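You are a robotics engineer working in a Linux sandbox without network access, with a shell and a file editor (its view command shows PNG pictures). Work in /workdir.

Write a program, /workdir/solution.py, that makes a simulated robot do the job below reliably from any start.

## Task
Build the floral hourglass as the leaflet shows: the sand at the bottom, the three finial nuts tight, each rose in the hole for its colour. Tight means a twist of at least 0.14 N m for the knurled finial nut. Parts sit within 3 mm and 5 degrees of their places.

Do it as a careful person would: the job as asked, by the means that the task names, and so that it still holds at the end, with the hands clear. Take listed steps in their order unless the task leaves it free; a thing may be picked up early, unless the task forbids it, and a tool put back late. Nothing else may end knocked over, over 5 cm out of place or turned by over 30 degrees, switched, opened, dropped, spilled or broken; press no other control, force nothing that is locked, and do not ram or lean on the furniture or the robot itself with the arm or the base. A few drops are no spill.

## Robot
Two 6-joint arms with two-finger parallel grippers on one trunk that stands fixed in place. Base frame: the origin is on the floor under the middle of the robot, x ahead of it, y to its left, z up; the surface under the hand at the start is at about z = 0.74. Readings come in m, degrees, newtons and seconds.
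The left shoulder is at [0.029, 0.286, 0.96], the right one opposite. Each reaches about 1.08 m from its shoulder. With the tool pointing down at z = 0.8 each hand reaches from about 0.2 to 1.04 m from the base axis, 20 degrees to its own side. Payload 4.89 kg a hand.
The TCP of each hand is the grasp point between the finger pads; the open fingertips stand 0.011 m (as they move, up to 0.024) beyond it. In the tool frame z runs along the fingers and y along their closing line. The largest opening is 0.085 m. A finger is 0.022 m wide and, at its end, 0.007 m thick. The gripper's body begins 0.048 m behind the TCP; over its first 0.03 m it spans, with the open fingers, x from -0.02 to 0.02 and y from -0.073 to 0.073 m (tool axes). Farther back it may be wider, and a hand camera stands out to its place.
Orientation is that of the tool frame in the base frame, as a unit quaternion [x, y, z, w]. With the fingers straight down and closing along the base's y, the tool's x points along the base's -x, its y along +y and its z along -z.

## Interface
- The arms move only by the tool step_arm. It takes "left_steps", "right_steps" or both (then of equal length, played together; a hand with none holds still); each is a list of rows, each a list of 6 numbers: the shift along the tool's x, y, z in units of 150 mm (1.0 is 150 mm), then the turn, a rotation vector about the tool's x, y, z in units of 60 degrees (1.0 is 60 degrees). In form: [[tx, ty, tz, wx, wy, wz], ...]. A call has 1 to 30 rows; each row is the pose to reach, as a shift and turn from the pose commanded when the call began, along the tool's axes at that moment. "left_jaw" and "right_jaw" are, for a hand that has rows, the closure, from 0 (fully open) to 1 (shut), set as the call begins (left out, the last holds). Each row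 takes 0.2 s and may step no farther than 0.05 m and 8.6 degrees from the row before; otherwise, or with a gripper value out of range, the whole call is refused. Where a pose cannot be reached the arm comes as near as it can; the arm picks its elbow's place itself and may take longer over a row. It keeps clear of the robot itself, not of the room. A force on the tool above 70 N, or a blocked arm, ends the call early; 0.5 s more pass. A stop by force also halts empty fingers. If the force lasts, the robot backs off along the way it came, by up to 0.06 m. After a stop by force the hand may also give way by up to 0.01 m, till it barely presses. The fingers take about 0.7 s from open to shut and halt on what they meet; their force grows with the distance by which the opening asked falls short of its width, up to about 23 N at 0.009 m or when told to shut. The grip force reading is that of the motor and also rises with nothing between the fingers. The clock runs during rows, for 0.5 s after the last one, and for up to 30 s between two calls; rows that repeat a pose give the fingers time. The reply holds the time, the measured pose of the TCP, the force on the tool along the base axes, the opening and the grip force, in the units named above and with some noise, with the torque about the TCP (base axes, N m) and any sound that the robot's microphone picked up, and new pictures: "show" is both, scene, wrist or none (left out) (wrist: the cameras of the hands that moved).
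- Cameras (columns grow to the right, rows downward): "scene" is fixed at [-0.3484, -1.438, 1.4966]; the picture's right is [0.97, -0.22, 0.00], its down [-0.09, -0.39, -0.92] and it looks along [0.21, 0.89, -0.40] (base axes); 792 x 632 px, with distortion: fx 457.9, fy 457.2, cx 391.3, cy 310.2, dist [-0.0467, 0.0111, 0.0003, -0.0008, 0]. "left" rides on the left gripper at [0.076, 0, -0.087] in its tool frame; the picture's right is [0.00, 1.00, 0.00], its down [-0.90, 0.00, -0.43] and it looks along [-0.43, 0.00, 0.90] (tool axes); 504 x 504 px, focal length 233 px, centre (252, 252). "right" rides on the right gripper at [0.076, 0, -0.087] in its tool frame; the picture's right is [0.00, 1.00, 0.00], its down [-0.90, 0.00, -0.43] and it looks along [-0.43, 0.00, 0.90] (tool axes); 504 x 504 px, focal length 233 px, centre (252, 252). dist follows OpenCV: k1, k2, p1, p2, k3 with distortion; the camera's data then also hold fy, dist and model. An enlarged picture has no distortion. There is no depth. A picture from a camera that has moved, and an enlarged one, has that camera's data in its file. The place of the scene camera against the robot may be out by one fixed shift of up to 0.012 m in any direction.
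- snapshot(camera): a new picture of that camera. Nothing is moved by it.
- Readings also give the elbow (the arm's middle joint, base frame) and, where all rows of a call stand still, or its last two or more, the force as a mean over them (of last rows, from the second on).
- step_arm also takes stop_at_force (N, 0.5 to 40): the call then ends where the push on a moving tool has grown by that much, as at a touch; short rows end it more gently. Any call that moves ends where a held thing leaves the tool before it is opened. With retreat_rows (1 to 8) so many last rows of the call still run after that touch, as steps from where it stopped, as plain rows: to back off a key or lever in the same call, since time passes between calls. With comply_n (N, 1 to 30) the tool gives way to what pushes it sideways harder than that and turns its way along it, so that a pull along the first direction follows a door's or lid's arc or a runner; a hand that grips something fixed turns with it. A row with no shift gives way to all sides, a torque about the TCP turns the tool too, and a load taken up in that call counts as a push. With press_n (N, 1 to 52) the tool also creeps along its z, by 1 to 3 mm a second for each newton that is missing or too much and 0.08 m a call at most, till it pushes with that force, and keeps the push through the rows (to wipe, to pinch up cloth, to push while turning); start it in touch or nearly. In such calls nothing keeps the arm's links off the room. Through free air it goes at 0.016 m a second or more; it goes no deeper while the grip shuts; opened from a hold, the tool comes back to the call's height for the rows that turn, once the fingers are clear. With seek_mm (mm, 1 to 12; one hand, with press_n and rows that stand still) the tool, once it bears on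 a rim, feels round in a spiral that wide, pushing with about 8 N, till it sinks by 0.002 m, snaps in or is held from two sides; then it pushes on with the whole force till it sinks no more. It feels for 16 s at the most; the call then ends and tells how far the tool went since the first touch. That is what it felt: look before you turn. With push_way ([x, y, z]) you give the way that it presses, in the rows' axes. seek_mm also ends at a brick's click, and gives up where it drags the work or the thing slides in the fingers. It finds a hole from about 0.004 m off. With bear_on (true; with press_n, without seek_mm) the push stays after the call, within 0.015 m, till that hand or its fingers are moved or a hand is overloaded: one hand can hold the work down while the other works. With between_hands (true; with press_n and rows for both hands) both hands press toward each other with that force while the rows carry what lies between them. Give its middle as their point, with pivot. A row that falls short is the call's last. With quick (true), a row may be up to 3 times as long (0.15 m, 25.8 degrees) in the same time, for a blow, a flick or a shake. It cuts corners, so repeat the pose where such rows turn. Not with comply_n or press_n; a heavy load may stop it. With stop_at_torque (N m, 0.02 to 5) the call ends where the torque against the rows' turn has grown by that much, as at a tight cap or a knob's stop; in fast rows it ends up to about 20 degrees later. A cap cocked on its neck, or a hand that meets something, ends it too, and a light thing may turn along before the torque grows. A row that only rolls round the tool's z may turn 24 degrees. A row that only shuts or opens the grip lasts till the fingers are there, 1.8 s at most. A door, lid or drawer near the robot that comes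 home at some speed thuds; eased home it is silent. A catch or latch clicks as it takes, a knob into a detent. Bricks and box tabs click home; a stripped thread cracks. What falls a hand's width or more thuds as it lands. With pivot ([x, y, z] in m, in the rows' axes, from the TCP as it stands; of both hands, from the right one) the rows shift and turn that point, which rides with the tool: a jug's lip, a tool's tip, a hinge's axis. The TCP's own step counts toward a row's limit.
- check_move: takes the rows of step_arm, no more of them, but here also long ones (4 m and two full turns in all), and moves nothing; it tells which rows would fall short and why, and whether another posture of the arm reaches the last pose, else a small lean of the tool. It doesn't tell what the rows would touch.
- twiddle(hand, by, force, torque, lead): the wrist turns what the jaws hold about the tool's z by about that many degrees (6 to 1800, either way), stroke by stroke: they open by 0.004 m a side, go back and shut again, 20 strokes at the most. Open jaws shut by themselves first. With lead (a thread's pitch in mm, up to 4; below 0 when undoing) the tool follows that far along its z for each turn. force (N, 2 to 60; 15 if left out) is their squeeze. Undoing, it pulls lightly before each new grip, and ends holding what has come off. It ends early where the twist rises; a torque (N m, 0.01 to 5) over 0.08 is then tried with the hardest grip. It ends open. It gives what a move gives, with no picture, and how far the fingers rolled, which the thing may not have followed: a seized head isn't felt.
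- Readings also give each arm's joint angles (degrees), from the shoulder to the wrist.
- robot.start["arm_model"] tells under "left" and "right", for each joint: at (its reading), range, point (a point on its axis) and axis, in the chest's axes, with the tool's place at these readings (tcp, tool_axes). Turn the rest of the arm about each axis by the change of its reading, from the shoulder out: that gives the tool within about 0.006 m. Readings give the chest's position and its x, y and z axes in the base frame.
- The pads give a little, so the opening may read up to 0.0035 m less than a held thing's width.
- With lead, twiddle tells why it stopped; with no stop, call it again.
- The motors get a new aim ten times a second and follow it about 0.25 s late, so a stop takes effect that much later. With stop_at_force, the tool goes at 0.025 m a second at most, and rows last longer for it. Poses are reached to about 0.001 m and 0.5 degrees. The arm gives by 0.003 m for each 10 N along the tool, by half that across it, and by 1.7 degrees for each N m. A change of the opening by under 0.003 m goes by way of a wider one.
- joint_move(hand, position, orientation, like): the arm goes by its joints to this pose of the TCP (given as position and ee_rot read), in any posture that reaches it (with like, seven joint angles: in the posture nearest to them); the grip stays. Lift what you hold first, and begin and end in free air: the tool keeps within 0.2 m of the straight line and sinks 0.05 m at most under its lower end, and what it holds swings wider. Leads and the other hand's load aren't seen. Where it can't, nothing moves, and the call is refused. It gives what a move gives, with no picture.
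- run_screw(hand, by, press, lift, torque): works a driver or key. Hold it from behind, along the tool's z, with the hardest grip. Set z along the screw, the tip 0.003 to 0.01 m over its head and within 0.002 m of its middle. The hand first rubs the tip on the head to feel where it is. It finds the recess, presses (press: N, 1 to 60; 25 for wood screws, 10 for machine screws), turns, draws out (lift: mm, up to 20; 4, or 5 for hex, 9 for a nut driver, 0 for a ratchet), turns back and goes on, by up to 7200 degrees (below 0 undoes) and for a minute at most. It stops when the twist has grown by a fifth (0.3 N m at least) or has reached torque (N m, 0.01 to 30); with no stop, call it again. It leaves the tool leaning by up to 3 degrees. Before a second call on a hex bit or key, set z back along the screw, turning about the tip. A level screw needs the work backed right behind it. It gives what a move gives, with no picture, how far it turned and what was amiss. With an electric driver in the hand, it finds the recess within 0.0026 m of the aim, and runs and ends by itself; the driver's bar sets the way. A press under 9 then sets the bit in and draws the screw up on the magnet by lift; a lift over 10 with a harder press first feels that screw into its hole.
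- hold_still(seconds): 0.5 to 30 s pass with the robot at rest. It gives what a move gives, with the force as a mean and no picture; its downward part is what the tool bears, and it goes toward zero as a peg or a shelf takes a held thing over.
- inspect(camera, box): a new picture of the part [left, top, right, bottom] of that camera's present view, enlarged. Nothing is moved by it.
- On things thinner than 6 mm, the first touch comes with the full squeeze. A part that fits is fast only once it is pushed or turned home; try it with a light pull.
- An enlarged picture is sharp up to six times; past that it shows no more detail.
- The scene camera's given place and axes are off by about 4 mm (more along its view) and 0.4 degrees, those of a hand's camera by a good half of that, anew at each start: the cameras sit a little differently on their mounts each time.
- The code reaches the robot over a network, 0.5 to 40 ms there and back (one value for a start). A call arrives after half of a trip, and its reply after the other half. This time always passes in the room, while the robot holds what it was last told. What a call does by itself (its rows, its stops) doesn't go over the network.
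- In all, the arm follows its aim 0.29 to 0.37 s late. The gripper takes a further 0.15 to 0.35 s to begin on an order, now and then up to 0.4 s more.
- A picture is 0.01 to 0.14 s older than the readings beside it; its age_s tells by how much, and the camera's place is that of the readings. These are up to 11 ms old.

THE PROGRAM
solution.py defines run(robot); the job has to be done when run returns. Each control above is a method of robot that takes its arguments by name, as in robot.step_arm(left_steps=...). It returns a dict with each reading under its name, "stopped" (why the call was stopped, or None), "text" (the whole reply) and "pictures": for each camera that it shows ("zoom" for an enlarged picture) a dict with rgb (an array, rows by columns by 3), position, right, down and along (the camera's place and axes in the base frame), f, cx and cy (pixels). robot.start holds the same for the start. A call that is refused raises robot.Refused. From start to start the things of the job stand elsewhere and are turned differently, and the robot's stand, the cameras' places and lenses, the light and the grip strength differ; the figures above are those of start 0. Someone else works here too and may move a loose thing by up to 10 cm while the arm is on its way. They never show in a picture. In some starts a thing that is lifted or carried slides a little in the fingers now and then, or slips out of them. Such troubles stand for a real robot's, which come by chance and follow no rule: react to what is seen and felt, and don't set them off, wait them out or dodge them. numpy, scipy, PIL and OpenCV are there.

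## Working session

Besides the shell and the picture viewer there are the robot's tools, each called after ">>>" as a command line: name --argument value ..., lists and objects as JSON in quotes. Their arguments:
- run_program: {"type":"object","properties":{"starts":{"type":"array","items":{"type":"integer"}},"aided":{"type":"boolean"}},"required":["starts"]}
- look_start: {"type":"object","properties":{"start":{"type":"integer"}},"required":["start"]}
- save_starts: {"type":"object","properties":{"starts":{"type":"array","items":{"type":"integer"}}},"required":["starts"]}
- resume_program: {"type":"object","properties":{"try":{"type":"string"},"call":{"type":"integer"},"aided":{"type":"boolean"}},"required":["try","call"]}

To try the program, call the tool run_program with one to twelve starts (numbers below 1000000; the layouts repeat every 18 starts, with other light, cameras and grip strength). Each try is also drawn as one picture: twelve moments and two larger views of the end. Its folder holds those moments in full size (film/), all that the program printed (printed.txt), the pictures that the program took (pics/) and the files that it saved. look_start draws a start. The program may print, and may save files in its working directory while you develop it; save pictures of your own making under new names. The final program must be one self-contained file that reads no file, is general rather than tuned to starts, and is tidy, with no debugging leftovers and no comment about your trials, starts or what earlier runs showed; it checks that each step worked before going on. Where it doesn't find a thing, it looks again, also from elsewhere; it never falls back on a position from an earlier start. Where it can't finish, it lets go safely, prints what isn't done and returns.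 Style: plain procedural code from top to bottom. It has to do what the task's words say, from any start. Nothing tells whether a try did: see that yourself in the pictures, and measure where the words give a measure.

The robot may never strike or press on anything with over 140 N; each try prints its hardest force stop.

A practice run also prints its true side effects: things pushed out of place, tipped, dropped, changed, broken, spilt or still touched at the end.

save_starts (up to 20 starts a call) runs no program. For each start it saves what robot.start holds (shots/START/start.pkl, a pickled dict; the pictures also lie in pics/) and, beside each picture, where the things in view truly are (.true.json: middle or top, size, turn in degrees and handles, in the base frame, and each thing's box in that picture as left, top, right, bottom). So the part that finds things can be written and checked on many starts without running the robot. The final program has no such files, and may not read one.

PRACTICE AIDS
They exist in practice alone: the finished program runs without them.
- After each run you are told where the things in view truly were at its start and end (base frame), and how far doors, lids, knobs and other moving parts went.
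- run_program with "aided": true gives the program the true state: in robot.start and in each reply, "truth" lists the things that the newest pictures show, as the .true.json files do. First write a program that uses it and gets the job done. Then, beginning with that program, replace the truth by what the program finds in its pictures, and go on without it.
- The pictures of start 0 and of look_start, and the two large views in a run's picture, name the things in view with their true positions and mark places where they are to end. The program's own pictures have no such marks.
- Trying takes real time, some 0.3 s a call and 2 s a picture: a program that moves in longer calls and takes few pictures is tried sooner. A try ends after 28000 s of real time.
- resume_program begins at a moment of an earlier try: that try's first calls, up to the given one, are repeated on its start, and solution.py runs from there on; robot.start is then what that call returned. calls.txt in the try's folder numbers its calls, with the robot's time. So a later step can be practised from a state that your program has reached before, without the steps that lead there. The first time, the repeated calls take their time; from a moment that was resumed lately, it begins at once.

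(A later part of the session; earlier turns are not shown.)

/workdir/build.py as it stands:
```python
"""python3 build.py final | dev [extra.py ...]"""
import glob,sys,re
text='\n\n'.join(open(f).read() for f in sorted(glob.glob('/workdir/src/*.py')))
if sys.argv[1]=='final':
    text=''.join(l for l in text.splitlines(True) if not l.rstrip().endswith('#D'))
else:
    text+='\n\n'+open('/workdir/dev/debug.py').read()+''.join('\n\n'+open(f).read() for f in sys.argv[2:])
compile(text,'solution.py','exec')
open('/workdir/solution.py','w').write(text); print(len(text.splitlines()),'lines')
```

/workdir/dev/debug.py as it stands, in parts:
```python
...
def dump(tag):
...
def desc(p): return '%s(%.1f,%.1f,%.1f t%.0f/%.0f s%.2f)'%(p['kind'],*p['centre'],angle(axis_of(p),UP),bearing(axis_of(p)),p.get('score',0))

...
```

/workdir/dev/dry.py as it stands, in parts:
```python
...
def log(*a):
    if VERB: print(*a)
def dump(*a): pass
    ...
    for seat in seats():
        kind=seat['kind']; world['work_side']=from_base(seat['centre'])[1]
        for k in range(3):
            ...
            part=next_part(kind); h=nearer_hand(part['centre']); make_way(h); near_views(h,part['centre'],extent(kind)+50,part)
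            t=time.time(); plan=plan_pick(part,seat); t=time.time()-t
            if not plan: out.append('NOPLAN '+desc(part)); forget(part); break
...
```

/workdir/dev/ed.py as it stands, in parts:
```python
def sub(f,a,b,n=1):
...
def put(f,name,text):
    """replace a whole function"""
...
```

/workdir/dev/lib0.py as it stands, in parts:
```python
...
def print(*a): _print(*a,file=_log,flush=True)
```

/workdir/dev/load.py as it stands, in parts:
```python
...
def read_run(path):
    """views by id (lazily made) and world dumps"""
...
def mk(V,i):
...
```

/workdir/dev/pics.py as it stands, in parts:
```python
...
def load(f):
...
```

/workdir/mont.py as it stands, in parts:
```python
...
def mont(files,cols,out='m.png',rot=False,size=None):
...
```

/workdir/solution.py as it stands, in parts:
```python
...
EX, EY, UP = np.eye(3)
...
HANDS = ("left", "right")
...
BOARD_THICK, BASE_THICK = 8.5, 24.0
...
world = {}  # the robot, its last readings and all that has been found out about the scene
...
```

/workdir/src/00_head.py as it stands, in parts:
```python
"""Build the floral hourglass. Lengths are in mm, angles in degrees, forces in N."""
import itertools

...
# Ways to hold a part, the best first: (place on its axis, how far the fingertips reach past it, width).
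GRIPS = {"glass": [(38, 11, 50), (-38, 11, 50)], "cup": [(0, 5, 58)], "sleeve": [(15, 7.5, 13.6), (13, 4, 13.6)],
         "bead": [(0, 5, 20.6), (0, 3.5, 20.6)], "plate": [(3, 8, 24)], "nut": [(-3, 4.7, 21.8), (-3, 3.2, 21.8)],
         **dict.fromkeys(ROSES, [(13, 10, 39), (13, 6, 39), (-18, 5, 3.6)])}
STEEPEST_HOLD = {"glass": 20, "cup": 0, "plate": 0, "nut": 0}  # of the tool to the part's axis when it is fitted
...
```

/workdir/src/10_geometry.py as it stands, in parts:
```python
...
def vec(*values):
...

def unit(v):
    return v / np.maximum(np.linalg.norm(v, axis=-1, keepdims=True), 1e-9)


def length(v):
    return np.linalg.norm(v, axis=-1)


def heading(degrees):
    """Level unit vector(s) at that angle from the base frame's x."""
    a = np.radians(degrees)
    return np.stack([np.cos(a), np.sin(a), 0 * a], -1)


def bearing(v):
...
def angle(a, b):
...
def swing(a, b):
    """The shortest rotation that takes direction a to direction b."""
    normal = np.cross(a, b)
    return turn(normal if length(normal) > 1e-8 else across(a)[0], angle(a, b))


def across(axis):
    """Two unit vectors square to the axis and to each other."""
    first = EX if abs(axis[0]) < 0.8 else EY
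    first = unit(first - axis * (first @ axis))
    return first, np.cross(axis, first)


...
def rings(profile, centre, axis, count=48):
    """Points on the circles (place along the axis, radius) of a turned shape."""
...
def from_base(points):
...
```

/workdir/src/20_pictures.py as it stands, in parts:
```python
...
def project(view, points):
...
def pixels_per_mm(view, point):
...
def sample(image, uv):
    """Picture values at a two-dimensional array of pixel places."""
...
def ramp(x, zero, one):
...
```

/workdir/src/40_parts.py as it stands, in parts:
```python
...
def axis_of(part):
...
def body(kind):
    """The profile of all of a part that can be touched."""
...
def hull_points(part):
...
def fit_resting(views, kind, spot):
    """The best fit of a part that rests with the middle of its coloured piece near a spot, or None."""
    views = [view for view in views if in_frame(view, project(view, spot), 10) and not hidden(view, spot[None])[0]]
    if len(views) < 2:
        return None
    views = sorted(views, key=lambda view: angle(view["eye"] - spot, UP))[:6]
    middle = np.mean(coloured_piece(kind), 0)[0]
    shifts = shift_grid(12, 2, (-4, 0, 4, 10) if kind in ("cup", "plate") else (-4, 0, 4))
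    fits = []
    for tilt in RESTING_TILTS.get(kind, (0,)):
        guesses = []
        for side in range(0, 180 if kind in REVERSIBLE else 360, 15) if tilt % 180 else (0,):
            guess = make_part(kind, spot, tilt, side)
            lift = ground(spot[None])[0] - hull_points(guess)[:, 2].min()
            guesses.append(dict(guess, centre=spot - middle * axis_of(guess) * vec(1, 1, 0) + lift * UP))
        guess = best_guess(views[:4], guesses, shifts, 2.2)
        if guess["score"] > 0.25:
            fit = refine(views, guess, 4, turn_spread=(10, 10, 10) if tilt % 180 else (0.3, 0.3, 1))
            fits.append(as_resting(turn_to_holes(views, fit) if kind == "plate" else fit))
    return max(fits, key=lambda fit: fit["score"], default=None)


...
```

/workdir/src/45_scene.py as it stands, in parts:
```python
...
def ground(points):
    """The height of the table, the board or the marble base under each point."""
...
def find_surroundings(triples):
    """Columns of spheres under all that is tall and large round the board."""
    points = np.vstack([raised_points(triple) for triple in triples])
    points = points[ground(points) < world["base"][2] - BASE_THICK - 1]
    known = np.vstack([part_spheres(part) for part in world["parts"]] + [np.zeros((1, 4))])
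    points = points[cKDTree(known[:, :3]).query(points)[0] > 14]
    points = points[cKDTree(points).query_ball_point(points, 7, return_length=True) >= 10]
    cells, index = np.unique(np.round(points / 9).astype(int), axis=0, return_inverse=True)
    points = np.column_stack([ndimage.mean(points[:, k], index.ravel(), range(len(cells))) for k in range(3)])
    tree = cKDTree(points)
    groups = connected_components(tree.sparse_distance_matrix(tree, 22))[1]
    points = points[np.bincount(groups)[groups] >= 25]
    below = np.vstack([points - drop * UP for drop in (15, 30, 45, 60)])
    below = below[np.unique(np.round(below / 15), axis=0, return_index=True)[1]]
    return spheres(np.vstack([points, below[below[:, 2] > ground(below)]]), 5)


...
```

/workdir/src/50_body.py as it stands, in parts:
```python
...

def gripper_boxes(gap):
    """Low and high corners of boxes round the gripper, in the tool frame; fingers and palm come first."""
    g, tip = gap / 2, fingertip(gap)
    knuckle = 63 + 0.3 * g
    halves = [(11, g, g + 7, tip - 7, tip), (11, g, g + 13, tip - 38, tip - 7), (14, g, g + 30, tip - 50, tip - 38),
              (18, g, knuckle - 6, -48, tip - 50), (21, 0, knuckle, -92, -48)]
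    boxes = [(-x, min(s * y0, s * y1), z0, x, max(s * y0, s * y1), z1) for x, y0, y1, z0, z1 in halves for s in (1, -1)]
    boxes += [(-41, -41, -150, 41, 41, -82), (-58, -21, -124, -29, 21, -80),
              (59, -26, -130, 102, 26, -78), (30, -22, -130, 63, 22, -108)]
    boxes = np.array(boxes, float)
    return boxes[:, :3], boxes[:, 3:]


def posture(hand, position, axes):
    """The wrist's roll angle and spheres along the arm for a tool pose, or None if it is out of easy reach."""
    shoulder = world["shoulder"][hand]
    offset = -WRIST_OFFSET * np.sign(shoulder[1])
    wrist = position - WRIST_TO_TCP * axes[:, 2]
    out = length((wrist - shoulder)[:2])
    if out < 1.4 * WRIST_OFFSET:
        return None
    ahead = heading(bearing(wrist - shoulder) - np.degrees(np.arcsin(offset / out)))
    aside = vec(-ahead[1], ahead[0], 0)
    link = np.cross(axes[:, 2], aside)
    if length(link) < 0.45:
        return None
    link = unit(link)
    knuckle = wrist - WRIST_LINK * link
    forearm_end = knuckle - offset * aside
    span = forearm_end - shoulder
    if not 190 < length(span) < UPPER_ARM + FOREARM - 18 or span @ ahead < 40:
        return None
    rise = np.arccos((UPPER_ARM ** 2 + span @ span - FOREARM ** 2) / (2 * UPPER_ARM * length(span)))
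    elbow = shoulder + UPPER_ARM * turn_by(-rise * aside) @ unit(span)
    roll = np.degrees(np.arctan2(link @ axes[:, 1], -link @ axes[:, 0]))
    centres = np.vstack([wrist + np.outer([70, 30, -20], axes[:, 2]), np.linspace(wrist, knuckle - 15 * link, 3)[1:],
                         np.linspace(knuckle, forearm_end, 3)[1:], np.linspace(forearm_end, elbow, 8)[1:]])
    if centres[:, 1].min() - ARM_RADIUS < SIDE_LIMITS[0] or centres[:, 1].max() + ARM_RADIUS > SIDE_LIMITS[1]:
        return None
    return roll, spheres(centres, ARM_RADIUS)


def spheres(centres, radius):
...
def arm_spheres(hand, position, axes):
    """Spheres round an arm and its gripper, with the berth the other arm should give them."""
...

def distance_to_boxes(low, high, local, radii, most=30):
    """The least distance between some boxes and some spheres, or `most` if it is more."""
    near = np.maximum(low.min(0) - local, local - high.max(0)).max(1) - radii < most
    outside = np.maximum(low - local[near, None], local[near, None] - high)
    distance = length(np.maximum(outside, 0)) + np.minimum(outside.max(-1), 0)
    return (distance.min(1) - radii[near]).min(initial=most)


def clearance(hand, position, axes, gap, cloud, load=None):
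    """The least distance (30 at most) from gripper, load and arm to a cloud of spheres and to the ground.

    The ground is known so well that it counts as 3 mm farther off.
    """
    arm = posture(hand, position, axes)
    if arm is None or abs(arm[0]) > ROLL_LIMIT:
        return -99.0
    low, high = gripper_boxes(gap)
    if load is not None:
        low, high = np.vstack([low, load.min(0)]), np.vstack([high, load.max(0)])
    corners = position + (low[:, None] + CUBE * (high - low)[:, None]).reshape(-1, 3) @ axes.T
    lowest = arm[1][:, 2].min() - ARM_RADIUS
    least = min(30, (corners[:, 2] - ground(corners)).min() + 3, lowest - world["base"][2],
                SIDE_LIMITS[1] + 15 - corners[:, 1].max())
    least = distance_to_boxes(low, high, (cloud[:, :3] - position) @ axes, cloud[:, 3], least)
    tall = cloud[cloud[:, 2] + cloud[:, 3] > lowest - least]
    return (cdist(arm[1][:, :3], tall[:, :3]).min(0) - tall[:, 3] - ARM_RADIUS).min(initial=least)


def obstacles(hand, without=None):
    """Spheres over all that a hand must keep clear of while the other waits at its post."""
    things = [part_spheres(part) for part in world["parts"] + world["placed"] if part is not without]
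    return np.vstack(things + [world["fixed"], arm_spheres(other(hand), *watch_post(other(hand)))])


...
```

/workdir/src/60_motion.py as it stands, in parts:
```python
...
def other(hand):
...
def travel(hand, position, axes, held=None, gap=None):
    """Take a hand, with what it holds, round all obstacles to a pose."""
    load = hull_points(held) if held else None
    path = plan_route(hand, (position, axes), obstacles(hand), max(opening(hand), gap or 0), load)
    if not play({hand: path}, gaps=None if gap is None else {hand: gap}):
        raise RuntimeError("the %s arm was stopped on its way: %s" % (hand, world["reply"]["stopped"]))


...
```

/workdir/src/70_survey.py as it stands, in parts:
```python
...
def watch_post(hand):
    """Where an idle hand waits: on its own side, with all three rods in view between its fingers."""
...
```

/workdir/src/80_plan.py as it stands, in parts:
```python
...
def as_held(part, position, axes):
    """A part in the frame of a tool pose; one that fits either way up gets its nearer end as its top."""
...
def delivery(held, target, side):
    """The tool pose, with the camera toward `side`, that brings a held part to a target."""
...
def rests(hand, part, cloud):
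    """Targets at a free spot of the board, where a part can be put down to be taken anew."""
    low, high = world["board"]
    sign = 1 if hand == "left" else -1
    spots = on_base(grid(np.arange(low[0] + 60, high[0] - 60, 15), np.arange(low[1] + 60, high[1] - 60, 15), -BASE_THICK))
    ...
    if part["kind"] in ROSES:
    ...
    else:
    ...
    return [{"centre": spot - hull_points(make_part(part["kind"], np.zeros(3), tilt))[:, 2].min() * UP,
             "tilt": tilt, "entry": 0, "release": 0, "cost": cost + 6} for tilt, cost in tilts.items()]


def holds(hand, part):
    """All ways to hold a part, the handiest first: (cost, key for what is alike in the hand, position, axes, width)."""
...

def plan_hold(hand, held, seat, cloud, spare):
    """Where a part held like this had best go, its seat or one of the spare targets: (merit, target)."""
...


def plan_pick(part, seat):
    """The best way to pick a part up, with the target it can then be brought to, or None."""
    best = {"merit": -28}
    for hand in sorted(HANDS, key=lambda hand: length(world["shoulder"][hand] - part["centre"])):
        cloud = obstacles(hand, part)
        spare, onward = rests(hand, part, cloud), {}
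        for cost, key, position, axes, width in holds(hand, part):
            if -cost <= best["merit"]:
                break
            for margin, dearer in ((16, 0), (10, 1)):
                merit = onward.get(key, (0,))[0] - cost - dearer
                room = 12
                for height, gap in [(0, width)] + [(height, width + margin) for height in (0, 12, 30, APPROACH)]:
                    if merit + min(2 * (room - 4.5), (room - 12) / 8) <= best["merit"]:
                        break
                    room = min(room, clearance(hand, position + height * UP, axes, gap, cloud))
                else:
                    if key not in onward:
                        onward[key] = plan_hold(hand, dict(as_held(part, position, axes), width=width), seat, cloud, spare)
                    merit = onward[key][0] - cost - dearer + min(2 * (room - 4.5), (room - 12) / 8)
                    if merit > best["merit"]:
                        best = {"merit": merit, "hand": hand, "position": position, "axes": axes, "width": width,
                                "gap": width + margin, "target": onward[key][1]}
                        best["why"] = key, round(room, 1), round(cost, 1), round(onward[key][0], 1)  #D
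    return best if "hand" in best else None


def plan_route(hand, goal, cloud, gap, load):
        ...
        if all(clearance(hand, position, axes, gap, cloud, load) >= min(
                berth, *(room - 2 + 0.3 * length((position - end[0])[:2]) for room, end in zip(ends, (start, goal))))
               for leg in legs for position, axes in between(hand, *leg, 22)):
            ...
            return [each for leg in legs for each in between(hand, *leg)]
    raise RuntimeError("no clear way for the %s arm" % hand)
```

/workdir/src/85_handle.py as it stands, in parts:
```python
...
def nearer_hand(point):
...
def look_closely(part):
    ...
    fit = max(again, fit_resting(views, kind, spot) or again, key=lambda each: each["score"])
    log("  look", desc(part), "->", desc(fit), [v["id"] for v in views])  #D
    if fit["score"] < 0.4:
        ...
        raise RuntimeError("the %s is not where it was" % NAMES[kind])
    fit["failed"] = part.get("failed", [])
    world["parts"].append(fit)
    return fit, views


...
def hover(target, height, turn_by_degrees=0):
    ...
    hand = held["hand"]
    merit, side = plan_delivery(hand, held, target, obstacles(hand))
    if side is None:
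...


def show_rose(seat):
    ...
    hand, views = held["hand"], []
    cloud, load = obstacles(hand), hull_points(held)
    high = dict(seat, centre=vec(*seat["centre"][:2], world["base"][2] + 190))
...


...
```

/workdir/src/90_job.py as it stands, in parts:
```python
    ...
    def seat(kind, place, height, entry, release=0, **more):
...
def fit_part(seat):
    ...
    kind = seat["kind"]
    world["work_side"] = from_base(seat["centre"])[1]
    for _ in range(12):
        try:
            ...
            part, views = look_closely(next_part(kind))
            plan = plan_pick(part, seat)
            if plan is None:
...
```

```bash
cd /workdir; python3 - <<'E'
exec(open('/workdir/dev/ed.py').read())
put('10','length','''
def length(v):
    return np.sqrt(np.einsum("...i,...i", v, v))


def cross(a, b):
    """For single vectors, where numpy's is slow."""
    return vec(a[1] * b[2] - a[2] * b[1], a[2] * b[0] - a[0] * b[2], a[0] * b[1] - a[1] * b[0])
''')
sub('10','v / np.maximum(np.linalg.norm(v, axis=-1, keepdims=True), 1e-9)','v / (length(v)[..., None] + 1e-12)')
sub('10','normal = np.cross(a, b)','normal = cross(a, b)'); sub('10','np.cross(axis, first)','cross(axis, first)'); sub('50','np.cross(axes','cross(axes')
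put('50','distance_to_boxes','''
def distance_to_boxes(low, high, local, radii, most=30):
    """The least distance, up to `most`, between some boxes and some spheres (their centres as three rows)."""
    near = np.maximum(low.min(0)[:, None] - local, local - high.max(0)[:, None]).max(0) - radii < most
    local, radii = np.float32(local[:, near]), radii[near]
    middle, half = np.float32([high + low, high - low]).transpose(0, 2, 1)[..., None] / 2
    outside = [np.abs(local[k] - middle[k]) - half[k] for k in range(3)]
    inside = np.minimum(np.maximum(np.maximum(outside[0], outside[1]), outside[2]), 0)
    distance = np.sqrt(sum(np.maximum(each, 0) ** 2 for each in outside)) + inside
    return (distance.min(0) - radii).min(initial=most)
''')
sub('50','''    least = distance_to_boxes(low, high, (cloud[:, :3] - position) @ axes, cloud[:, 3], least)
    tall = cloud[cloud[:, 2] + cloud[:, 3] > lowest - least]''','''    least = distance_to_boxes(low, high, axes.T @ (cloud.T[:3] - position[:, None]), cloud[:, 3], least)
    tall = cloud[cloud[:, 2] + cloud[:, 3] > lowest - least]''')
sub('50','''    return np.vstack(things + [world["fixed"], arm_spheres(other(hand), *watch_post(other(hand)))])''',
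'''    return np.asfortranarray(np.vstack(things + [world["fixed"], arm_spheres(other(hand), *watch_post(other(hand)))]))''')
sub('50','def gripper_boxes','@functools.lru_cache\ndef gripper_boxes'); sub('00','import itertools','import functools\nimport itertools')
put('45','part_spheres','''
@functools.lru_cache
def surface(kind):
    """Points all over a part, in its own frame."""
    profile = np.array(body(kind), float)
    profile = np.vstack([profile[0] * (1, 0), profile, profile[-1] * (1, 0)])
    run = np.append(0, np.cumsum(length(np.diff(profile, axis=0))))
    spacing = 7 if profile[:, 1].max() > 22 else 4.5
    at = np.union1d(np.arange(0, run[-1], spacing), run if len(run) < 13 else run[[1, -2]])
    circles = zip(np.interp(at, run, profile[:, 0]), np.interp(at, run, profile[:, 1]))
    return np.vstack([rings([c], np.zeros(3), UP, int(6.3 * c[1] / spacing) + 1) for c in circles])


def part_spheres(part):
    if part["kind"] in ("pin", "stub"):
        foot = vec(*part["centre"][:2], world["base"][2] - BASE_THICK)
        return spheres(foot + np.outer([2, 5, 8, 11], UP), 2.5)
    return spheres(part["centre"] + surface(part["kind"]) @ part["axes"].T, 0.3)
''')
put('80','plan_delivery','''
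def room_merit(room):
    """Zero for plenty of room, falling steeply where it gets tight."""
    return min(2 * (room - 4.5), (room - 12) / 10, 0)


def plan_delivery(hand, held, target, cloud, to_beat=-15):
    """The best side from which to bring a held part to a target: (merit, side), or (-99, None)."""
    if target.get("on_rod"):
        cloud = np.asfortranarray(cloud[length((cloud[:, :3] - target["centre"])[:, :2]) > 1])
    heights = np.append(target["release"] + vec(0, 8, 20, 40), target["entry"] + vec(20, 60))
    now = world["reply"][hand + "_joint angles"][-1]
    best = (-99, None)
    for side in bearing(world["base_axes"][:, 0]) + np.arange(0, 360, 15):
        position, axes = delivery(held, target, side)
        cost = (angle(axes[:, 2], -UP) / 45) ** 2
        if -cost <= to_beat:
            break
        arm = posture(hand, position, axes)
        cost += abs(arm[0] - now) / 400 if arm else 99
        room = 12
        for height in heights:
            if room_merit(room) - cost > to_beat:
                room = min(room, clearance(hand, position + height * UP, axes, held["width"] + RELEASE_MARGIN, cloud))
        if room > 1 and room_merit(room) - cost > to_beat:
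            best = to_beat, _ = room_merit(room) - cost, side
    return best
''')
put('80','plan_hold','''
def plan_hold(hand, held, targets, cloud, to_beat):
    """Where a part held like this had best go, its seat (the first target) or a rest: (merit, target)."""
    own = part_spheres(held)
    best = (-99, None)
    if distance_to_boxes(*gripper_boxes(held["width"] + 6), own.T[:3], own[:, 3]) < 1.5:
        return best
    slant = angle(axis_of(held), -UP)
    by_its_top = held["width"] > 10 and (vec(0, 0, 12) - held["centre"]) @ axis_of(held) > -10
    fits_so = by_its_top and slant < STEEPEST_HOLD.get(held["kind"], 56) + 3
    for target in targets if fits_so else targets[1:]:
        cost = target.get("cost", 0)
        if -cost > to_beat and abs(slant - target["tilt"]) < 62:
            merit = plan_delivery(hand, held, target, cloud, to_beat + cost)[0] - cost
            if merit > to_beat:
                best = to_beat, _ = merit, target
    return best
''')
put('80','plan_pick','''
def plan_pick(part, seat):
    """The best way to pick a part up, with the target it can then be brought to, or None."""
    best, to_beat = None, -28
    for hand in sorted(HANDS, key=lambda hand: hand != nearer_hand(part["centre"])):
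        cloud = obstacles(hand, part)
        targets, onward = [seat] + rests(hand, part, cloud), {}
        for cost, key, position, axes, width in holds(hand, part):
            for margin, dearer in ((16, 0), (10, 1)):
                room = 12
                for height, gap in [(height, width + margin) for height in (0, 12, 30, APPROACH)] + [(0, width)]:
                    if onward.get(key, [0])[0] + room_merit(room) - cost - dearer > to_beat:
                        room = min(room, clearance(hand, position + height * UP, axes, gap, cloud))
                merit = room_merit(room) - cost - dearer
                if merit > to_beat and key not in onward:
                    held = dict(as_held(part, position, axes), width=width)
                    onward[key] = plan_hold(hand, held, targets, cloud, to_beat + cost)
                if merit > to_beat and merit + onward[key][0] > to_beat:
                    to_beat = merit + onward[key][0] + 0.3
                    best = {"hand": hand, "position": position, "axes": axes, "width": width, "gap": width + margin,
                            "target": onward[key][1]}
                    best.update(merit=to_beat - 0.3, why=(key, float(round(room, 1)), float(round(cost, 1)), float(round(onward[key][0], 1))))  #D
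    return best
''')
sub('80','''    raise RuntimeError("no clear way''','''    log("NO ROUTE", start[0], goal[0], ends, posture(hand, *start) is None, start[1][:, 2], goal[1][:, 2])  #D
    raise RuntimeError("no clear way''')
E
sed -i "s/if VERB: print/if VERB or a[0]=='NO ROUTE': print/" dev/dry.py
export OMP_NUM_THREADS=1 OPENBLAS_NUM_THREADS=1; (python3 dev/dry.py 0 >/tmp/o1 2>&1 & python3 dev/dry.py 9 > /tmp/o2 2>&1; wait); cat /tmp/o1 /tmp/o2
```

```text
NO ROUTE [638.9   40.24 982.63] [638.9   40.24 838.93] [np.float64(30.0), np.float64(7.012503814697266)] False [ 0.56 -0.32 -0.77] [ 0.56 -0.32 -0.77]
NO ROUTE [ 637.53 -141.05  986.38] [ 637.53 -141.05  842.68] [np.float64(30.0), np.float64(7.002917003631592)] False [ 0.64  0.37 -0.67] [ 0.64  0.37 -0.67]
== 0 cpu 24 travel 263
   glass t59 l m-9.8 ((64,0,0),7.1,0.0,-9.2) lean5 S14 side180 1s
   cream t66 r m-17.1 ((64,2,-3.5),0.8,2.8,-6.9) lean2 S80 side30 4s
   ERR cream no clear way for the right arm
   cream t68 r m-16.1 ((64,2,-3.5),1.2,2.5,-6.9) lean4 S80 side210 3s
   ERR pink no clear way for the right arm
   orange t180 r m-11.8 ((144,2,0),12.0,2.6,-9.2) lean36 S94 side195 4s
NO ROUTE [777.92 155.42 907.61] [777.88 -50.08 903.89] [np.float64(30.0), np.float64(8.700599861145019)] False [ 0.  0. -1.] [-0.  0. -1.]
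NO ROUTE [737.72  37.66 983.13] [737.72  37.66 839.43] [np.float64(30.0), np.float64(8.119447898864745)] False [ 0.62 -0.17 -0.77] [ 0.62 -0.17 -0.77]
NO ROUTE [ 737.42 -141.1   986.88] [ 737.42 -141.1   843.18] [np.float64(30.0), np.float64(7.003121089935303)] False [ 0.64  0.37 -0.67] [ 0.64  0.37 -0.67]
== 9 cpu 26 travel 282
   glass t59 l m-12.0 ((-72,1,0),12.0,1.4,-10.6) lean13 S14 side300 1s
   ERR glass no clear way for the left arm
   nut t0 r m-7.5 ((8,0,0),4.7,0.1,-6.7) lean8 S0 side150 4s
   nut t121 r m-17.5 ((-120,0,-3.5),6.1,0.9,-16.0) lean1 S90 side195 4s
   nut t90 r m-12.3 ((-48,1,0),4.2,2.1,-9.4) lean42 S14 side195 3s
   pink t61 r m-10.1 ((80,1,7),4.0,3.0,-6.1) lean19 S66 side105 2s
   ERR cream no clear way for the right arm
   ERR pink no clear way for the right arm
   orange t63 r m-3.5 ((-56,0,0),8.9,1.5,-1.7) lean7 D side120 0s
```

```bash
cd /workdir; python3 - <<'E'
exec(open('/workdir/dev/ed.py').read())
sub('50','''        low, high = np.vstack([low, load.min(0)]), np.vstack([high, load.max(0)])''','''        low, high = np.vstack([low, load[0]]), np.vstack([high, load[1]])''')
sub('50','def posture(','''def load_boxes(held):
    """Low and high corners of boxes round the slices of a held part."""
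    place, radius = np.array(body(held["kind"])).T
    at = np.linspace(place[0], place[-1], 7)
    profile = zip(at, ndimage.maximum_filter1d(np.interp(np.linspace(at[0], at[-1], 25), place, radius), 5)[::4])
    points = rings(list(profile), held["centre"], axis_of(held), 24).reshape(7, 24, 3)
    slices = np.hstack([points[:-1], points[1:]])
    return slices.min(1), slices.max(1)


def posture(''')
sub('60','hull_points(held)','load_boxes(held)'); sub('85','obstacles(hand), hull_points(held)','obstacles(hand), load_boxes(held)')
sub('80','*(room - 2 + 0.3 *','*(min(room - 3, -3) + 0.4 *')
sub('00','[(-3, 4.7, 21.8), (-3, 3.2, 21.8)]','[(-3, 4.7, 21.8), (-1, 3.5, 21.8)]')
sub('00','(-18, 5, 3.6)]','(-18, 7, 3.6), (-14, 3.5, 3.6)]')
sub('80','94: 2}','94: 3.5}'); sub('80','14: 2,','12: 3,')
sub('80','''"release": 0, "cost"''','''"release": 0 if part["kind"] in ("glass", "sleeve") else 3, "cost"''')
sub('80','target["tilt"]) < 62','target["tilt"]) < 75')
E
export OMP_NUM_THREADS=1 OPENBLAS_NUM_THREADS=1; (python3 dev/dry.py 0 1 2 4 5 7 >/tmp/o1 2>&1 & python3 dev/dry.py 8 9 10 11 13 16 > /tmp/o2 2>&1; wait); cat /tmp/o1 /tmp/o2
```

```text
== 0 cpu 24 travel 261
   glass t59 l m-8.6 ((64,0,0),7.1,0.0,-8.1) lean5 S0 side210 1s
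   cream t66 r m-12.3 ((64,3,-7),3.8,4.5,-6.4) lean2 S66 side30 4s
   cream t66 r m-3.9 ((40,0,-3.5),7.3,1.8,-1.7) lean26 D side150 1s
   cream t68 r m-12.7 ((72,3,-7),3.5,4.2,-6.5) lean4 S80 side210 3s
   pink t79 r m-3.9 ((48,1,0),11.0,1.7,-2.1) lean31 D side210 1s
   orange t180 r m-13.3 ((144,2,0),12.0,2.6,-10.7) lean36 S94 side195 6s
== 1 cpu 19 travel 241
   glass t48 l m-8.2 ((48,0,0),4.0,0.0,-7.1) lean0 S0 side180 1s
   pink t62 r m-5.4 ((40,1,0),3.7,2.3,-1.5) lean25 D side105 2s
   cream t62 r m-5.9 ((40,1,-3.5),4.4,3.5,-1.6) lean25 D side150 2s
   cream t69 r m-5.2 ((-56,0,-3.5),4.2,2.5,-1.9) lean13 D side150 1s
   pink t180 r m-13.4 ((144,2,0),12.0,2.7,-10.7) lean36 S94 side195 3s
   pink t94 r m-4.7 ((48,1,0),10.6,2.4,-2.2) lean46 D side210 1s
   orange t63 r m-9.6 ((56,1,7),2.5,4.0,-1.6) lean15 D side150 3s
== 2 cpu 29 travel 262
   glass t42 l m-7.5 ((48,0,0),8.8,0.0,-7.2) lean6 S0 side180 1s
   nut t0 r m-4.5 ((0,1,0),3.5,0.8,-0.6) lean0 D side165 2s
   nut t91 r m-12.9 ((-56,1,0),3.6,1.9,-8.2) lean35 S0 side105 4s
   pink t68 r m-6.8 ((-56,1,3.5),10.3,3.3,-3.3) lean12 D side345 1s
   cream t62 r m-4.6 ((40,1,-3.5),4.1,2.3,-1.5) lean22 D side150 1s
   cream t76 r m-3.8 ((56,1,0),6.6,1.2,-2.0) lean20 D side210 1s
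   pink t64 r m-12.3 ((64,3,-7),3.7,4.3,-6.4) lean0 S66 side240 7s
   pink t66 r m-3.5 ((48,1,0),10.5,1.2,-2.2) lean18 D side210 1s
   orange t180 r m-13.4 ((144,2,0),12.0,2.6,-10.8) lean36 S94 side165 5s
== 4 cpu 18 travel 244
   sleeve t91 r m-14.4 ((136,1,3.5),1.6,6.5,-2.3) lean45 D side75 4s
   pink t62 r m-3.6 ((40,0,0),3.7,0.4,-1.7) lean22 D side150 1s
   cream t77 r m-8.6 ((80,1,-3.5),4.5,1.7,-6.1) lean3 S66 side195 3s
   cream t66 r m-3.6 ((40,0,-3.5),7.3,1.4,-1.7) lean26 D side165 1s
   cream t76 r m-7.3 ((88,0,0),4.3,0.1,-6.4) lean12 S66 side195 1s
   pink t64 r m-4.9 ((48,1,0),3.8,1.4,-2.1) lean16 D side210 1s
== 5 cpu 18 travel 239
   glass t39 l m-7.2 ((40,0,0),8.6,0.0,-6.8) lean1 S0 side180 1s
   pink t65 r m-8.5 ((32,1,-7),3.7,4.7,-1.3) lean35 D side150 2s
   cream t62 r m-5.3 ((56,1,-3.5),3.9,1.8,-2.3) lean6 D side165 1s
   cream t180 r m-13.4 ((144,2,0),12.0,2.6,-10.8) lean36 S94 side180 6s
   cream t94 r m-4.1 ((56,0,0),4.6,1.1,-2.3) lean38 D side210 1s
   pink t63 r m-3.7 ((40,0,-3.5),4.8,1.4,-1.6) lean23 D side195 1s
== 7 cpu 21 travel 245
   bead t0 l m-3.7 ((-16,0,-7),4.3,2.0,-1.0) lean16 D side240 1s
   sleeve t89 l m-17.2 ((-64,1,7),1.6,3.0,-8.4) lean25 S0 side45 1s
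   pink t66 r m-5.7 ((40,1,-3.5),5.4,3.5,-1.6) lean28 D side150 2s
   cream t62 r m-3.7 ((40,0,-3.5),8.3,1.6,-1.7) lean22 D side150 1s
   pink t180 r m-13.3 ((144,2,0),12.0,2.6,-10.8) lean36 S94 side195 8s
   pink t94 r m-4.7 ((48,1,0),10.6,2.4,-2.2) lean46 D side210 1s
== 8 cpu 33 travel 260
   sleeve t89 l m-14.2 ((-64,1,7),3.5,3.0,-8.0) lean25 S0 side195 2s
   nut t0 r m-7.9 ((16,0,0),4.1,0.5,-6.6) lean16 S0 side165 4s
   cream t65 r m-6.6 ((56,1,-3.5),3.4,2.0,-2.4) lean9 D side165 1s
   cream t74 r m-18.6 ((80,3,-7),0.5,4.2,-6.5) lean6 S80 side210 3s
   pink t180 r m-13.2 ((120,2,-3.5),12.0,5.2,-8.1) lean60 S80 side150 7s
   pink t80 r m-3.9 ((48,1,0),10.8,1.6,-2.1) lean32 D side210 1s
   orange t180 r m-13.4 ((144,2,0),12.0,2.6,-10.9) lean36 S94 side180 6s
== 9 cpu 23 travel 275
   glass t59 l m-13.4 ((80,0,0),6.0,1.4,-11.4) lean25 S12 side120 1s
   nut t0 r m-7.2 ((8,0,0),4.7,0.1,-6.4) lean8 S0 side150 3s
   nut t121 r m-17.1 ((-112,1,0),4.8,0.9,-15.4) lean9 S90 side195 4s
   nut t90 r m-10.7 ((-56,1,0),4.8,1.7,-8.3) lean34 S0 side135 2s
   pink t61 r m-10.1 ((80,1,7),4.0,3.0,-6.1) lean19 S66 side105 2s
   cream t65 r m-3.7 ((40,0,-3.5),7.4,1.5,-1.7) lean25 D side165 1s
   pink t56 r m-3.7 ((48,1,0),8.5,1.3,-2.1) lean8 D side210 1s
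   orange t63 r m-3.5 ((-56,0,0),8.9,1.5,-1.7) lean7 D side120 0s
== 10 cpu 28 travel 266
   bead t92 r m-5.0 ((-136,0,-7),4.9,3.2,-1.1) lean44 D side240 1s
   sleeve t92 l m-18.3 ((-144,1,-3.5),-0.1,3.7,-5.5) lean52 D side270 3s
   pink t64 r m-9.2 ((64,0,-3.5),4.3,2.4,-6.0) lean13 S66 side15 2s
   cream t59 r m-6.1 ((56,1,-3.5),5.2,2.9,-2.5) lean13 D side165 1s
   cream t64 r m-11.4 ((64,3,-7),4.8,4.2,-6.4) lean0 S66 side165 4s
   pink t180 r m-13.5 ((120,2,-3.5),12.0,5.3,-8.2) lean60 S80 side150 6s
   pink t80 r m-3.9 ((48,1,0),10.8,1.6,-2.1) lean32 D side210 1s
   orange t67 r m-4.2 ((56,1,-3.5),4.2,1.8,-1.6) lean11 D side225 1s
NO ROUTE [650.89  40.74 855.61] [ 678.46 -424.    839.54] [np.float64(9.354532432556152), np.float64(30.0)] False [-0.26 -0.46 -0.85] [ 0.  0. -1.]
NO ROUTE [650.89  40.74 855.61] [ 834.86 -362.89  861.65] [np.float64(9.354532432556152), np.float64(28.596233367919922)] False [-0.26 -0.46 -0.85] [ 0.  0. -1.]
NO ROUTE [650.89  40.74 855.61] [ 797.6  -120.3   858.43] [np.float64(9.354532432556152), np.float64(30.0)] False [-0.26 -0.46 -0.85] [ 0.  0. -1.]
== 11 cpu 13 travel 200
   glass t54 l m-9.1 ((56,0,-3.5),5.5,0.9,-7.6) lean2 S0 side180 1s
   nut t119 r m-16.2 ((-120,0,0),8.5,0.0,-15.9) lean1 S90 side180 2s
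   nut t90 r m-10.8 ((-64,1,0),5.9,1.3,-8.8) lean26 S0 side270 2s
   cream t64 r m-3.7 ((32,0,0),6.1,1.0,-2.1) lean32 D side60 1s
   ERR cream no clear way for the right arm
   ERR pink no clear way for the right arm
   ERR orange no clear way for the right arm
== 13 cpu 12 travel 237
   glass t51 l m-8.8 ((64,0,0),5.6,0.1,-8.0) lean13 S0 side195 1s
   cream t66 r m-4.0 ((40,0,-3.5),5.8,1.6,-1.7) lean26 D side150 1s
   pink t76 r m-4.7 ((56,1,-3.5),7.8,2.0,-2.2) lean20 D side195 1s
   orange t65 r m-5.3 ((56,1,3.5),5.8,3.2,-1.6) lean16 D side315 1s
== 16 cpu 19 travel 246
   bead t0 r m-3.5 ((0,0,0),3.1,0.0,-0.7) lean0 D side120 1s
   sleeve t91 l m-25.7 ((128,1,0),-0.8,1.8,-13.3) lean37 S0 side180 2s
   cream t62 r m-5.8 ((56,1,-3.5),6.7,2.9,-2.4) lean14 D side165 1s
   cream t64 r m-12.1 ((64,3,-7),3.8,4.3,-6.4) lean0 S66 side150 4s
   pink t64 r m-5.0 ((48,1,0),5.6,2.3,-2.1) lean20 D side210 2s
   orange t65 r m-4.7 ((56,1,0),4.8,2.4,-1.6) lean16 D side150 1s
```

```bash
cd /workdir; python3 - <<'E'
exec(open('/workdir/dev/ed.py').read())
sub('90','''    world["work_side"] = from_base(seat["centre"])[1]
''','')
sub('90','''            plan = plan_pick''','''            world["work_side"] = from_base(seat["centre"])[1]
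            plan = plan_pick''')
sub('80','94: 3.5}','90: 2.5}')
sub('/workdir/dev/dry.py',"; world['work_side']=from_base(seat['centre'])[1]","")
sub('/workdir/dev/dry.py',"t=time.time(); plan=","world['work_side']=from_base(seat['centre'])[1]; t=time.time(); plan=")
E
cat > /tmp/a.py <<'E'
import sys; sys.argv=sys.argv[:1]
exec(open('/workdir/dev/dry.py').read())
ims=[]
for s,kind in ((4,'sleeve'),(7,'sleeve'),(8,'sleeve'),(10,'sleeve'),(16,'sleeve'),(8,'cream'),(8,'nut'),(9,'nut')):
    V,W=read_run(f'011_start{s}')
    world.clear(); world.update(pickle.load(open(f'/workdir/dev/w{s}.pkl','rb')))
    p=max([p for p in world['parts'] if p['kind']==kind],key=awkwardness); print(s,desc(p),(hull_points(p)[:,2]-ground(hull_points(p))).min())
    S=[mk(V,i) for i in range(3,21)]; v=min(S,key=lambda v:length(project(v,p['centre'])-252))
    c=project(v,p['centre']); sc=2.2/pixels_per_mm(v,p['centre']); g=(np.arange(360)-180)/sc
    im=sample(v['rgb'],np.dstack(np.meshgrid(g,g))+c).copy()
    for a in (project(v,obstacles('left',p)[:,:3])-c)*sc+180:
        if (a>0).all() and (a<359).all(): im[int(a[1]),int(a[0])]=(0,0,255)
    ims.append(im)
mont(ims,4,rot=True)
E
python3 /tmp/a.py
```

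```text
4 sleeve(473.8,117.1,746.9 t91/10 s0.92) -0.11834226072551246
7 sleeve(871.6,259.6,745.9 t89/164 s0.86) -0.953338458014855
8 sleeve(724.2,227.9,746.0 t89/167 s0.87) -1.1708141237087375
10 sleeve(461.1,381.9,746.4 t92/89 s0.87) -1.612955672338785
16 sleeve(820.3,179.6,746.2 t91/-0 s0.47) -8.436829932226715
8 cream(719.1,-407.7,756.1 t74/12 s0.91) -0.07366427991109958
8 nut(413.4,-223.3,759.4 t0/101 s0.80) 0.1116026139876567
9 nut(570.7,-126.3,748.0 t121/-147 s0.68) -2.4725646634017266
```

View /workdir/m.png

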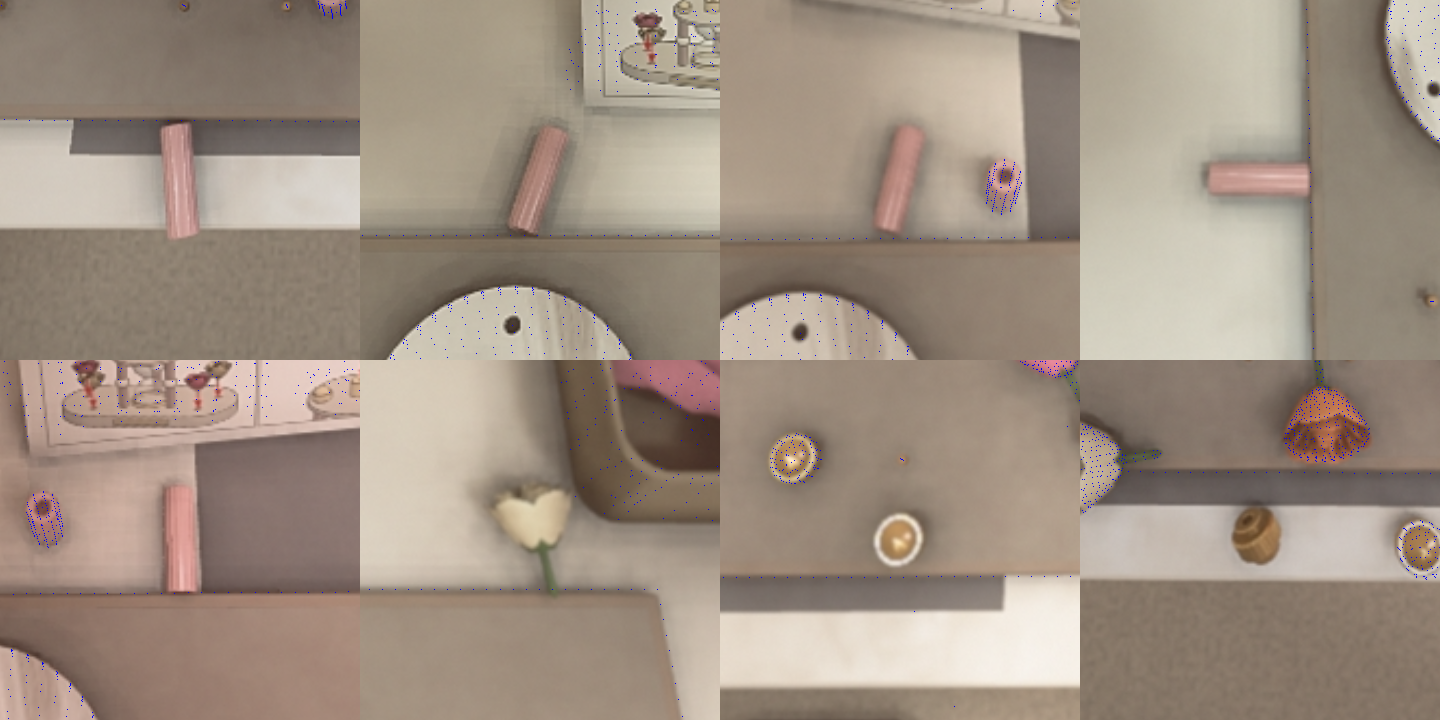

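```bash
cd /workdir; python3 - <<'E'
exec(open('/workdir/dev/ed.py').read())
sub('00','(13, 4, 13.6)]','(12, 4, 13.6), (3, 4, 13.6)]')
put('40','as_resting','''
def floating(part):
    """How far a part floats over the ground or its stand (below zero: sinks in), with some slack at edges."""
    points = hull_points(part)
    outward = 3 * unit((points - part["centre"]) * vec(1, 1, 0))
    heights = [(points[:, 2] - ground(points + k * outward)).min() for k in (-1, 1)]
    return min(max(heights), 0) + max(min(heights) - STANDS.get(part["kind"], 0), 0)


def as_resting(part):
    """Mark a fit down where it floats over the ground or sinks into it, and a little where it lies askew."""
    askew = part["kind"] in ("bead", "nut") and abs(axis_of(part)[2]) < 0.95
    return dict(part, score=part["score"] * (1 - 0.5 * ramp(abs(floating(part)), 2.5, 10)) - 0.08 * askew)
''')
sub('85','desc(fit), [v["id"] for v in views])  #D','desc(fit), floating(fit), [v["id"] for v in views])  #D')
sub('85','''    fit["failed"] = part.get("failed", [])
''','''    fit.update(failed=part.get("failed", []), centre=fit["centre"] - np.clip(floating(fit) / 2, -1.5, 1.5) * UP)
''')
E
cat > dev/x_part.py <<'E'
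def choose(s): return [s[k] for k in (0, 1, 2, 5, 15, 17)]
E
cat >> dev/debug.py <<'E'
_run = run
def run(robot):
    import traceback
    try: _run(robot)
    except Exception:
        log(traceback.format_exc()); print(traceback.format_exc()[-400:])
    dump('end')
E
python3 build.py dev dev/x_part.py
```

```text
1720 lines
```

>>> run_program --starts '[0,4]'

```text
start 0: the program ran to its end; ended at 385 s after 265 calls; force stops 0; side effects: none; picture: runs/012_start0/film.png
truly, at the start (base frame, m): sand glass middle [0.853, 0.035, 0.786], turned 133.0 degrees; brass top cup middle [0.733, -0.25, 0.764], turned -90.0 degrees; fluted pillar sleeve middle [0.526, 0.169, 0.771], turned 177.0 degrees; fluted pillar sleeve middle [0.505, 0.27, 0.771], turned -62.0 degrees; large pearl bead middle [0.477, 0.045, 0.748], turned 52.0 degrees; fluted pillar sleeve middle [0.478, 0.162, 0.762], turned -20.0 degrees; fluted pillar sleeve middle [0.669, 0.141, 0.771], turned -13.0 degrees; large pearl bead middle [0.616, 0.392, 0.748], turned 71.0 degrees; fluted pillar sleeve middle [0.833, 0.118, 0.762], turned -72.0 degrees; fluted pillar sleeve middle [0.506, 0.402, 0.762], turned -80.0 degrees; large pearl bead middle [0.477, 0.11, 0.748], turned -132.0 degrees; marble top plate middle [0.718, 0.265, 0.775], turned -90.0 degrees; pink silk rose head middle [0.658, -0.393, 0.76], turned 40.0 degrees; cream silk rose head middle [0.768, -0.142, 0.761], turned -123.0 degrees; pink silk rose head middle [0.587, -0.462, 0.757], turned -178.0 degrees; cream silk rose head middle [0.8, -0.419, 0.756], turned -70.0 degrees
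truly, at the end (base frame, m): sand glass middle [0.678, -0.05, 0.825], turned 150.0 degrees; brass top cup middle [0.678, -0.05, 0.875], turned -90.0 degrees; fluted pillar sleeve middle [0.526, 0.169, 0.771], turned 177.0 degrees; fluted pillar sleeve middle [0.505, 0.27, 0.771], turned -62.0 degrees; large pearl bead middle [0.477, 0.045, 0.748], turned 52.0 degrees; fluted pillar sleeve middle [0.478, 0.162, 0.762], turned -20.0 degrees; fluted pillar sleeve middle [0.669, 0.141, 0.771], turned -13.0 degrees; large pearl bead middle [0.721, -0.05, 0.826], turned 6.0 degrees; fluted pillar sleeve middle [0.833, 0.118, 0.762], turned -72.0 degrees; fluted pillar sleeve middle [0.722, -0.05, 0.795], turned -141.0 degrees; marble top plate middle [0.718, 0.265, 0.775], turned -90.0 degrees; pink silk rose head middle [0.697, 0.055, 0.777], turned 25.0 degrees; cream silk rose head middle [0.696, -0.156, 0.777], turned 164.0 degrees; pink silk rose head middle [0.587, -0.462, 0.757], turned -178.0 degrees; cream silk rose head middle [0.801, -0.419, 0.756], turned -70.0 degrees; orange silk rose head middle [0.522, -0.38, 0.773], turned -120.0 degrees

start 4: the program ran to its end; ended at 334 s after 238 calls; force stops 0; side effects: none; picture: runs/012_start4/film.png
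truly, at the start (base frame, m): sand glass middle [0.617, 0.154, 0.801], turned -179.0 degrees; brass top cup middle [0.733, -0.25, 0.764], turned -90.0 degrees; fluted pillar sleeve middle [0.574, 0.283, 0.771], turned -56.0 degrees; fluted pillar sleeve middle [0.588, 0.027, 0.771], turned 100.0 degrees; large pearl bead middle [0.835, 0.312, 0.748], turned -95.0 degrees; fluted pillar sleeve middle [0.474, 0.116, 0.746], turned 100.0 degrees; fluted pillar sleeve middle [0.81, 0.01, 0.762], turned 107.0 degrees; large pearl bead middle [0.677, 0.179, 0.757], turned 139.0 degrees; fluted pillar sleeve middle [0.584, 0.093, 0.771], turned 165.0 degrees; fluted pillar sleeve middle [0.55, 0.048, 0.771], turned 67.0 degrees; large pearl bead middle [0.515, -0.264, 0.757], turned 42.0 degrees; marble top plate middle [0.718, 0.265, 0.775], turned -90.0 degrees; pink silk rose head middle [0.51, -0.47, 0.752], turned -84.0 degrees; cream silk rose head middle [0.801, -0.151, 0.756], turned -54.0 degrees; pink silk rose head middle [0.725, -0.4, 0.76], turned -57.0 degrees; cream silk rose head middle [0.801, -0.365, 0.756], turned -39.0 degrees
truly, at the end (base frame, m): sand glass middle [0.678, -0.049, 0.825], turned -149.0 degrees; brass top cup middle [0.677, -0.049, 0.875], turned -90.0 degrees; fluted pillar sleeve middle [0.722, -0.05, 0.795], turned 109.0 degrees; fluted pillar sleeve middle [0.588, 0.027, 0.771], turned 100.0 degrees; large pearl bead middle [0.835, 0.312, 0.748], turned -95.0 degrees; fluted pillar sleeve middle [0.474, 0.116, 0.746], turned 100.0 degrees; fluted pillar sleeve middle [0.81, 0.01, 0.762], turned 107.0 degrees; large pearl bead middle [0.722, -0.05, 0.826], turned 134.0 degrees; fluted pillar sleeve middle [0.584, 0.093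, 0.771], turned 165.0 degrees; fluted pillar sleeve middle [0.55, 0.048, 0.771], turned 67.0 degrees; large pearl bead middle [0.515, -0.264, 0.757], turned 42.0 degrees; marble top plate middle [0.718, 0.265, 0.775], turned -90.0 degrees; pink silk rose head middle [0.697, 0.054, 0.777], turned -8.0 degrees; cream silk rose head middle [0.801, -0.151, 0.756], turned -54.0 degrees; pink silk rose head middle [0.725, -0.4, 0.76], turned -57.0 degrees; cream silk rose head middle [0.696, -0.155, 0.777], turned 77.0 degrees
```

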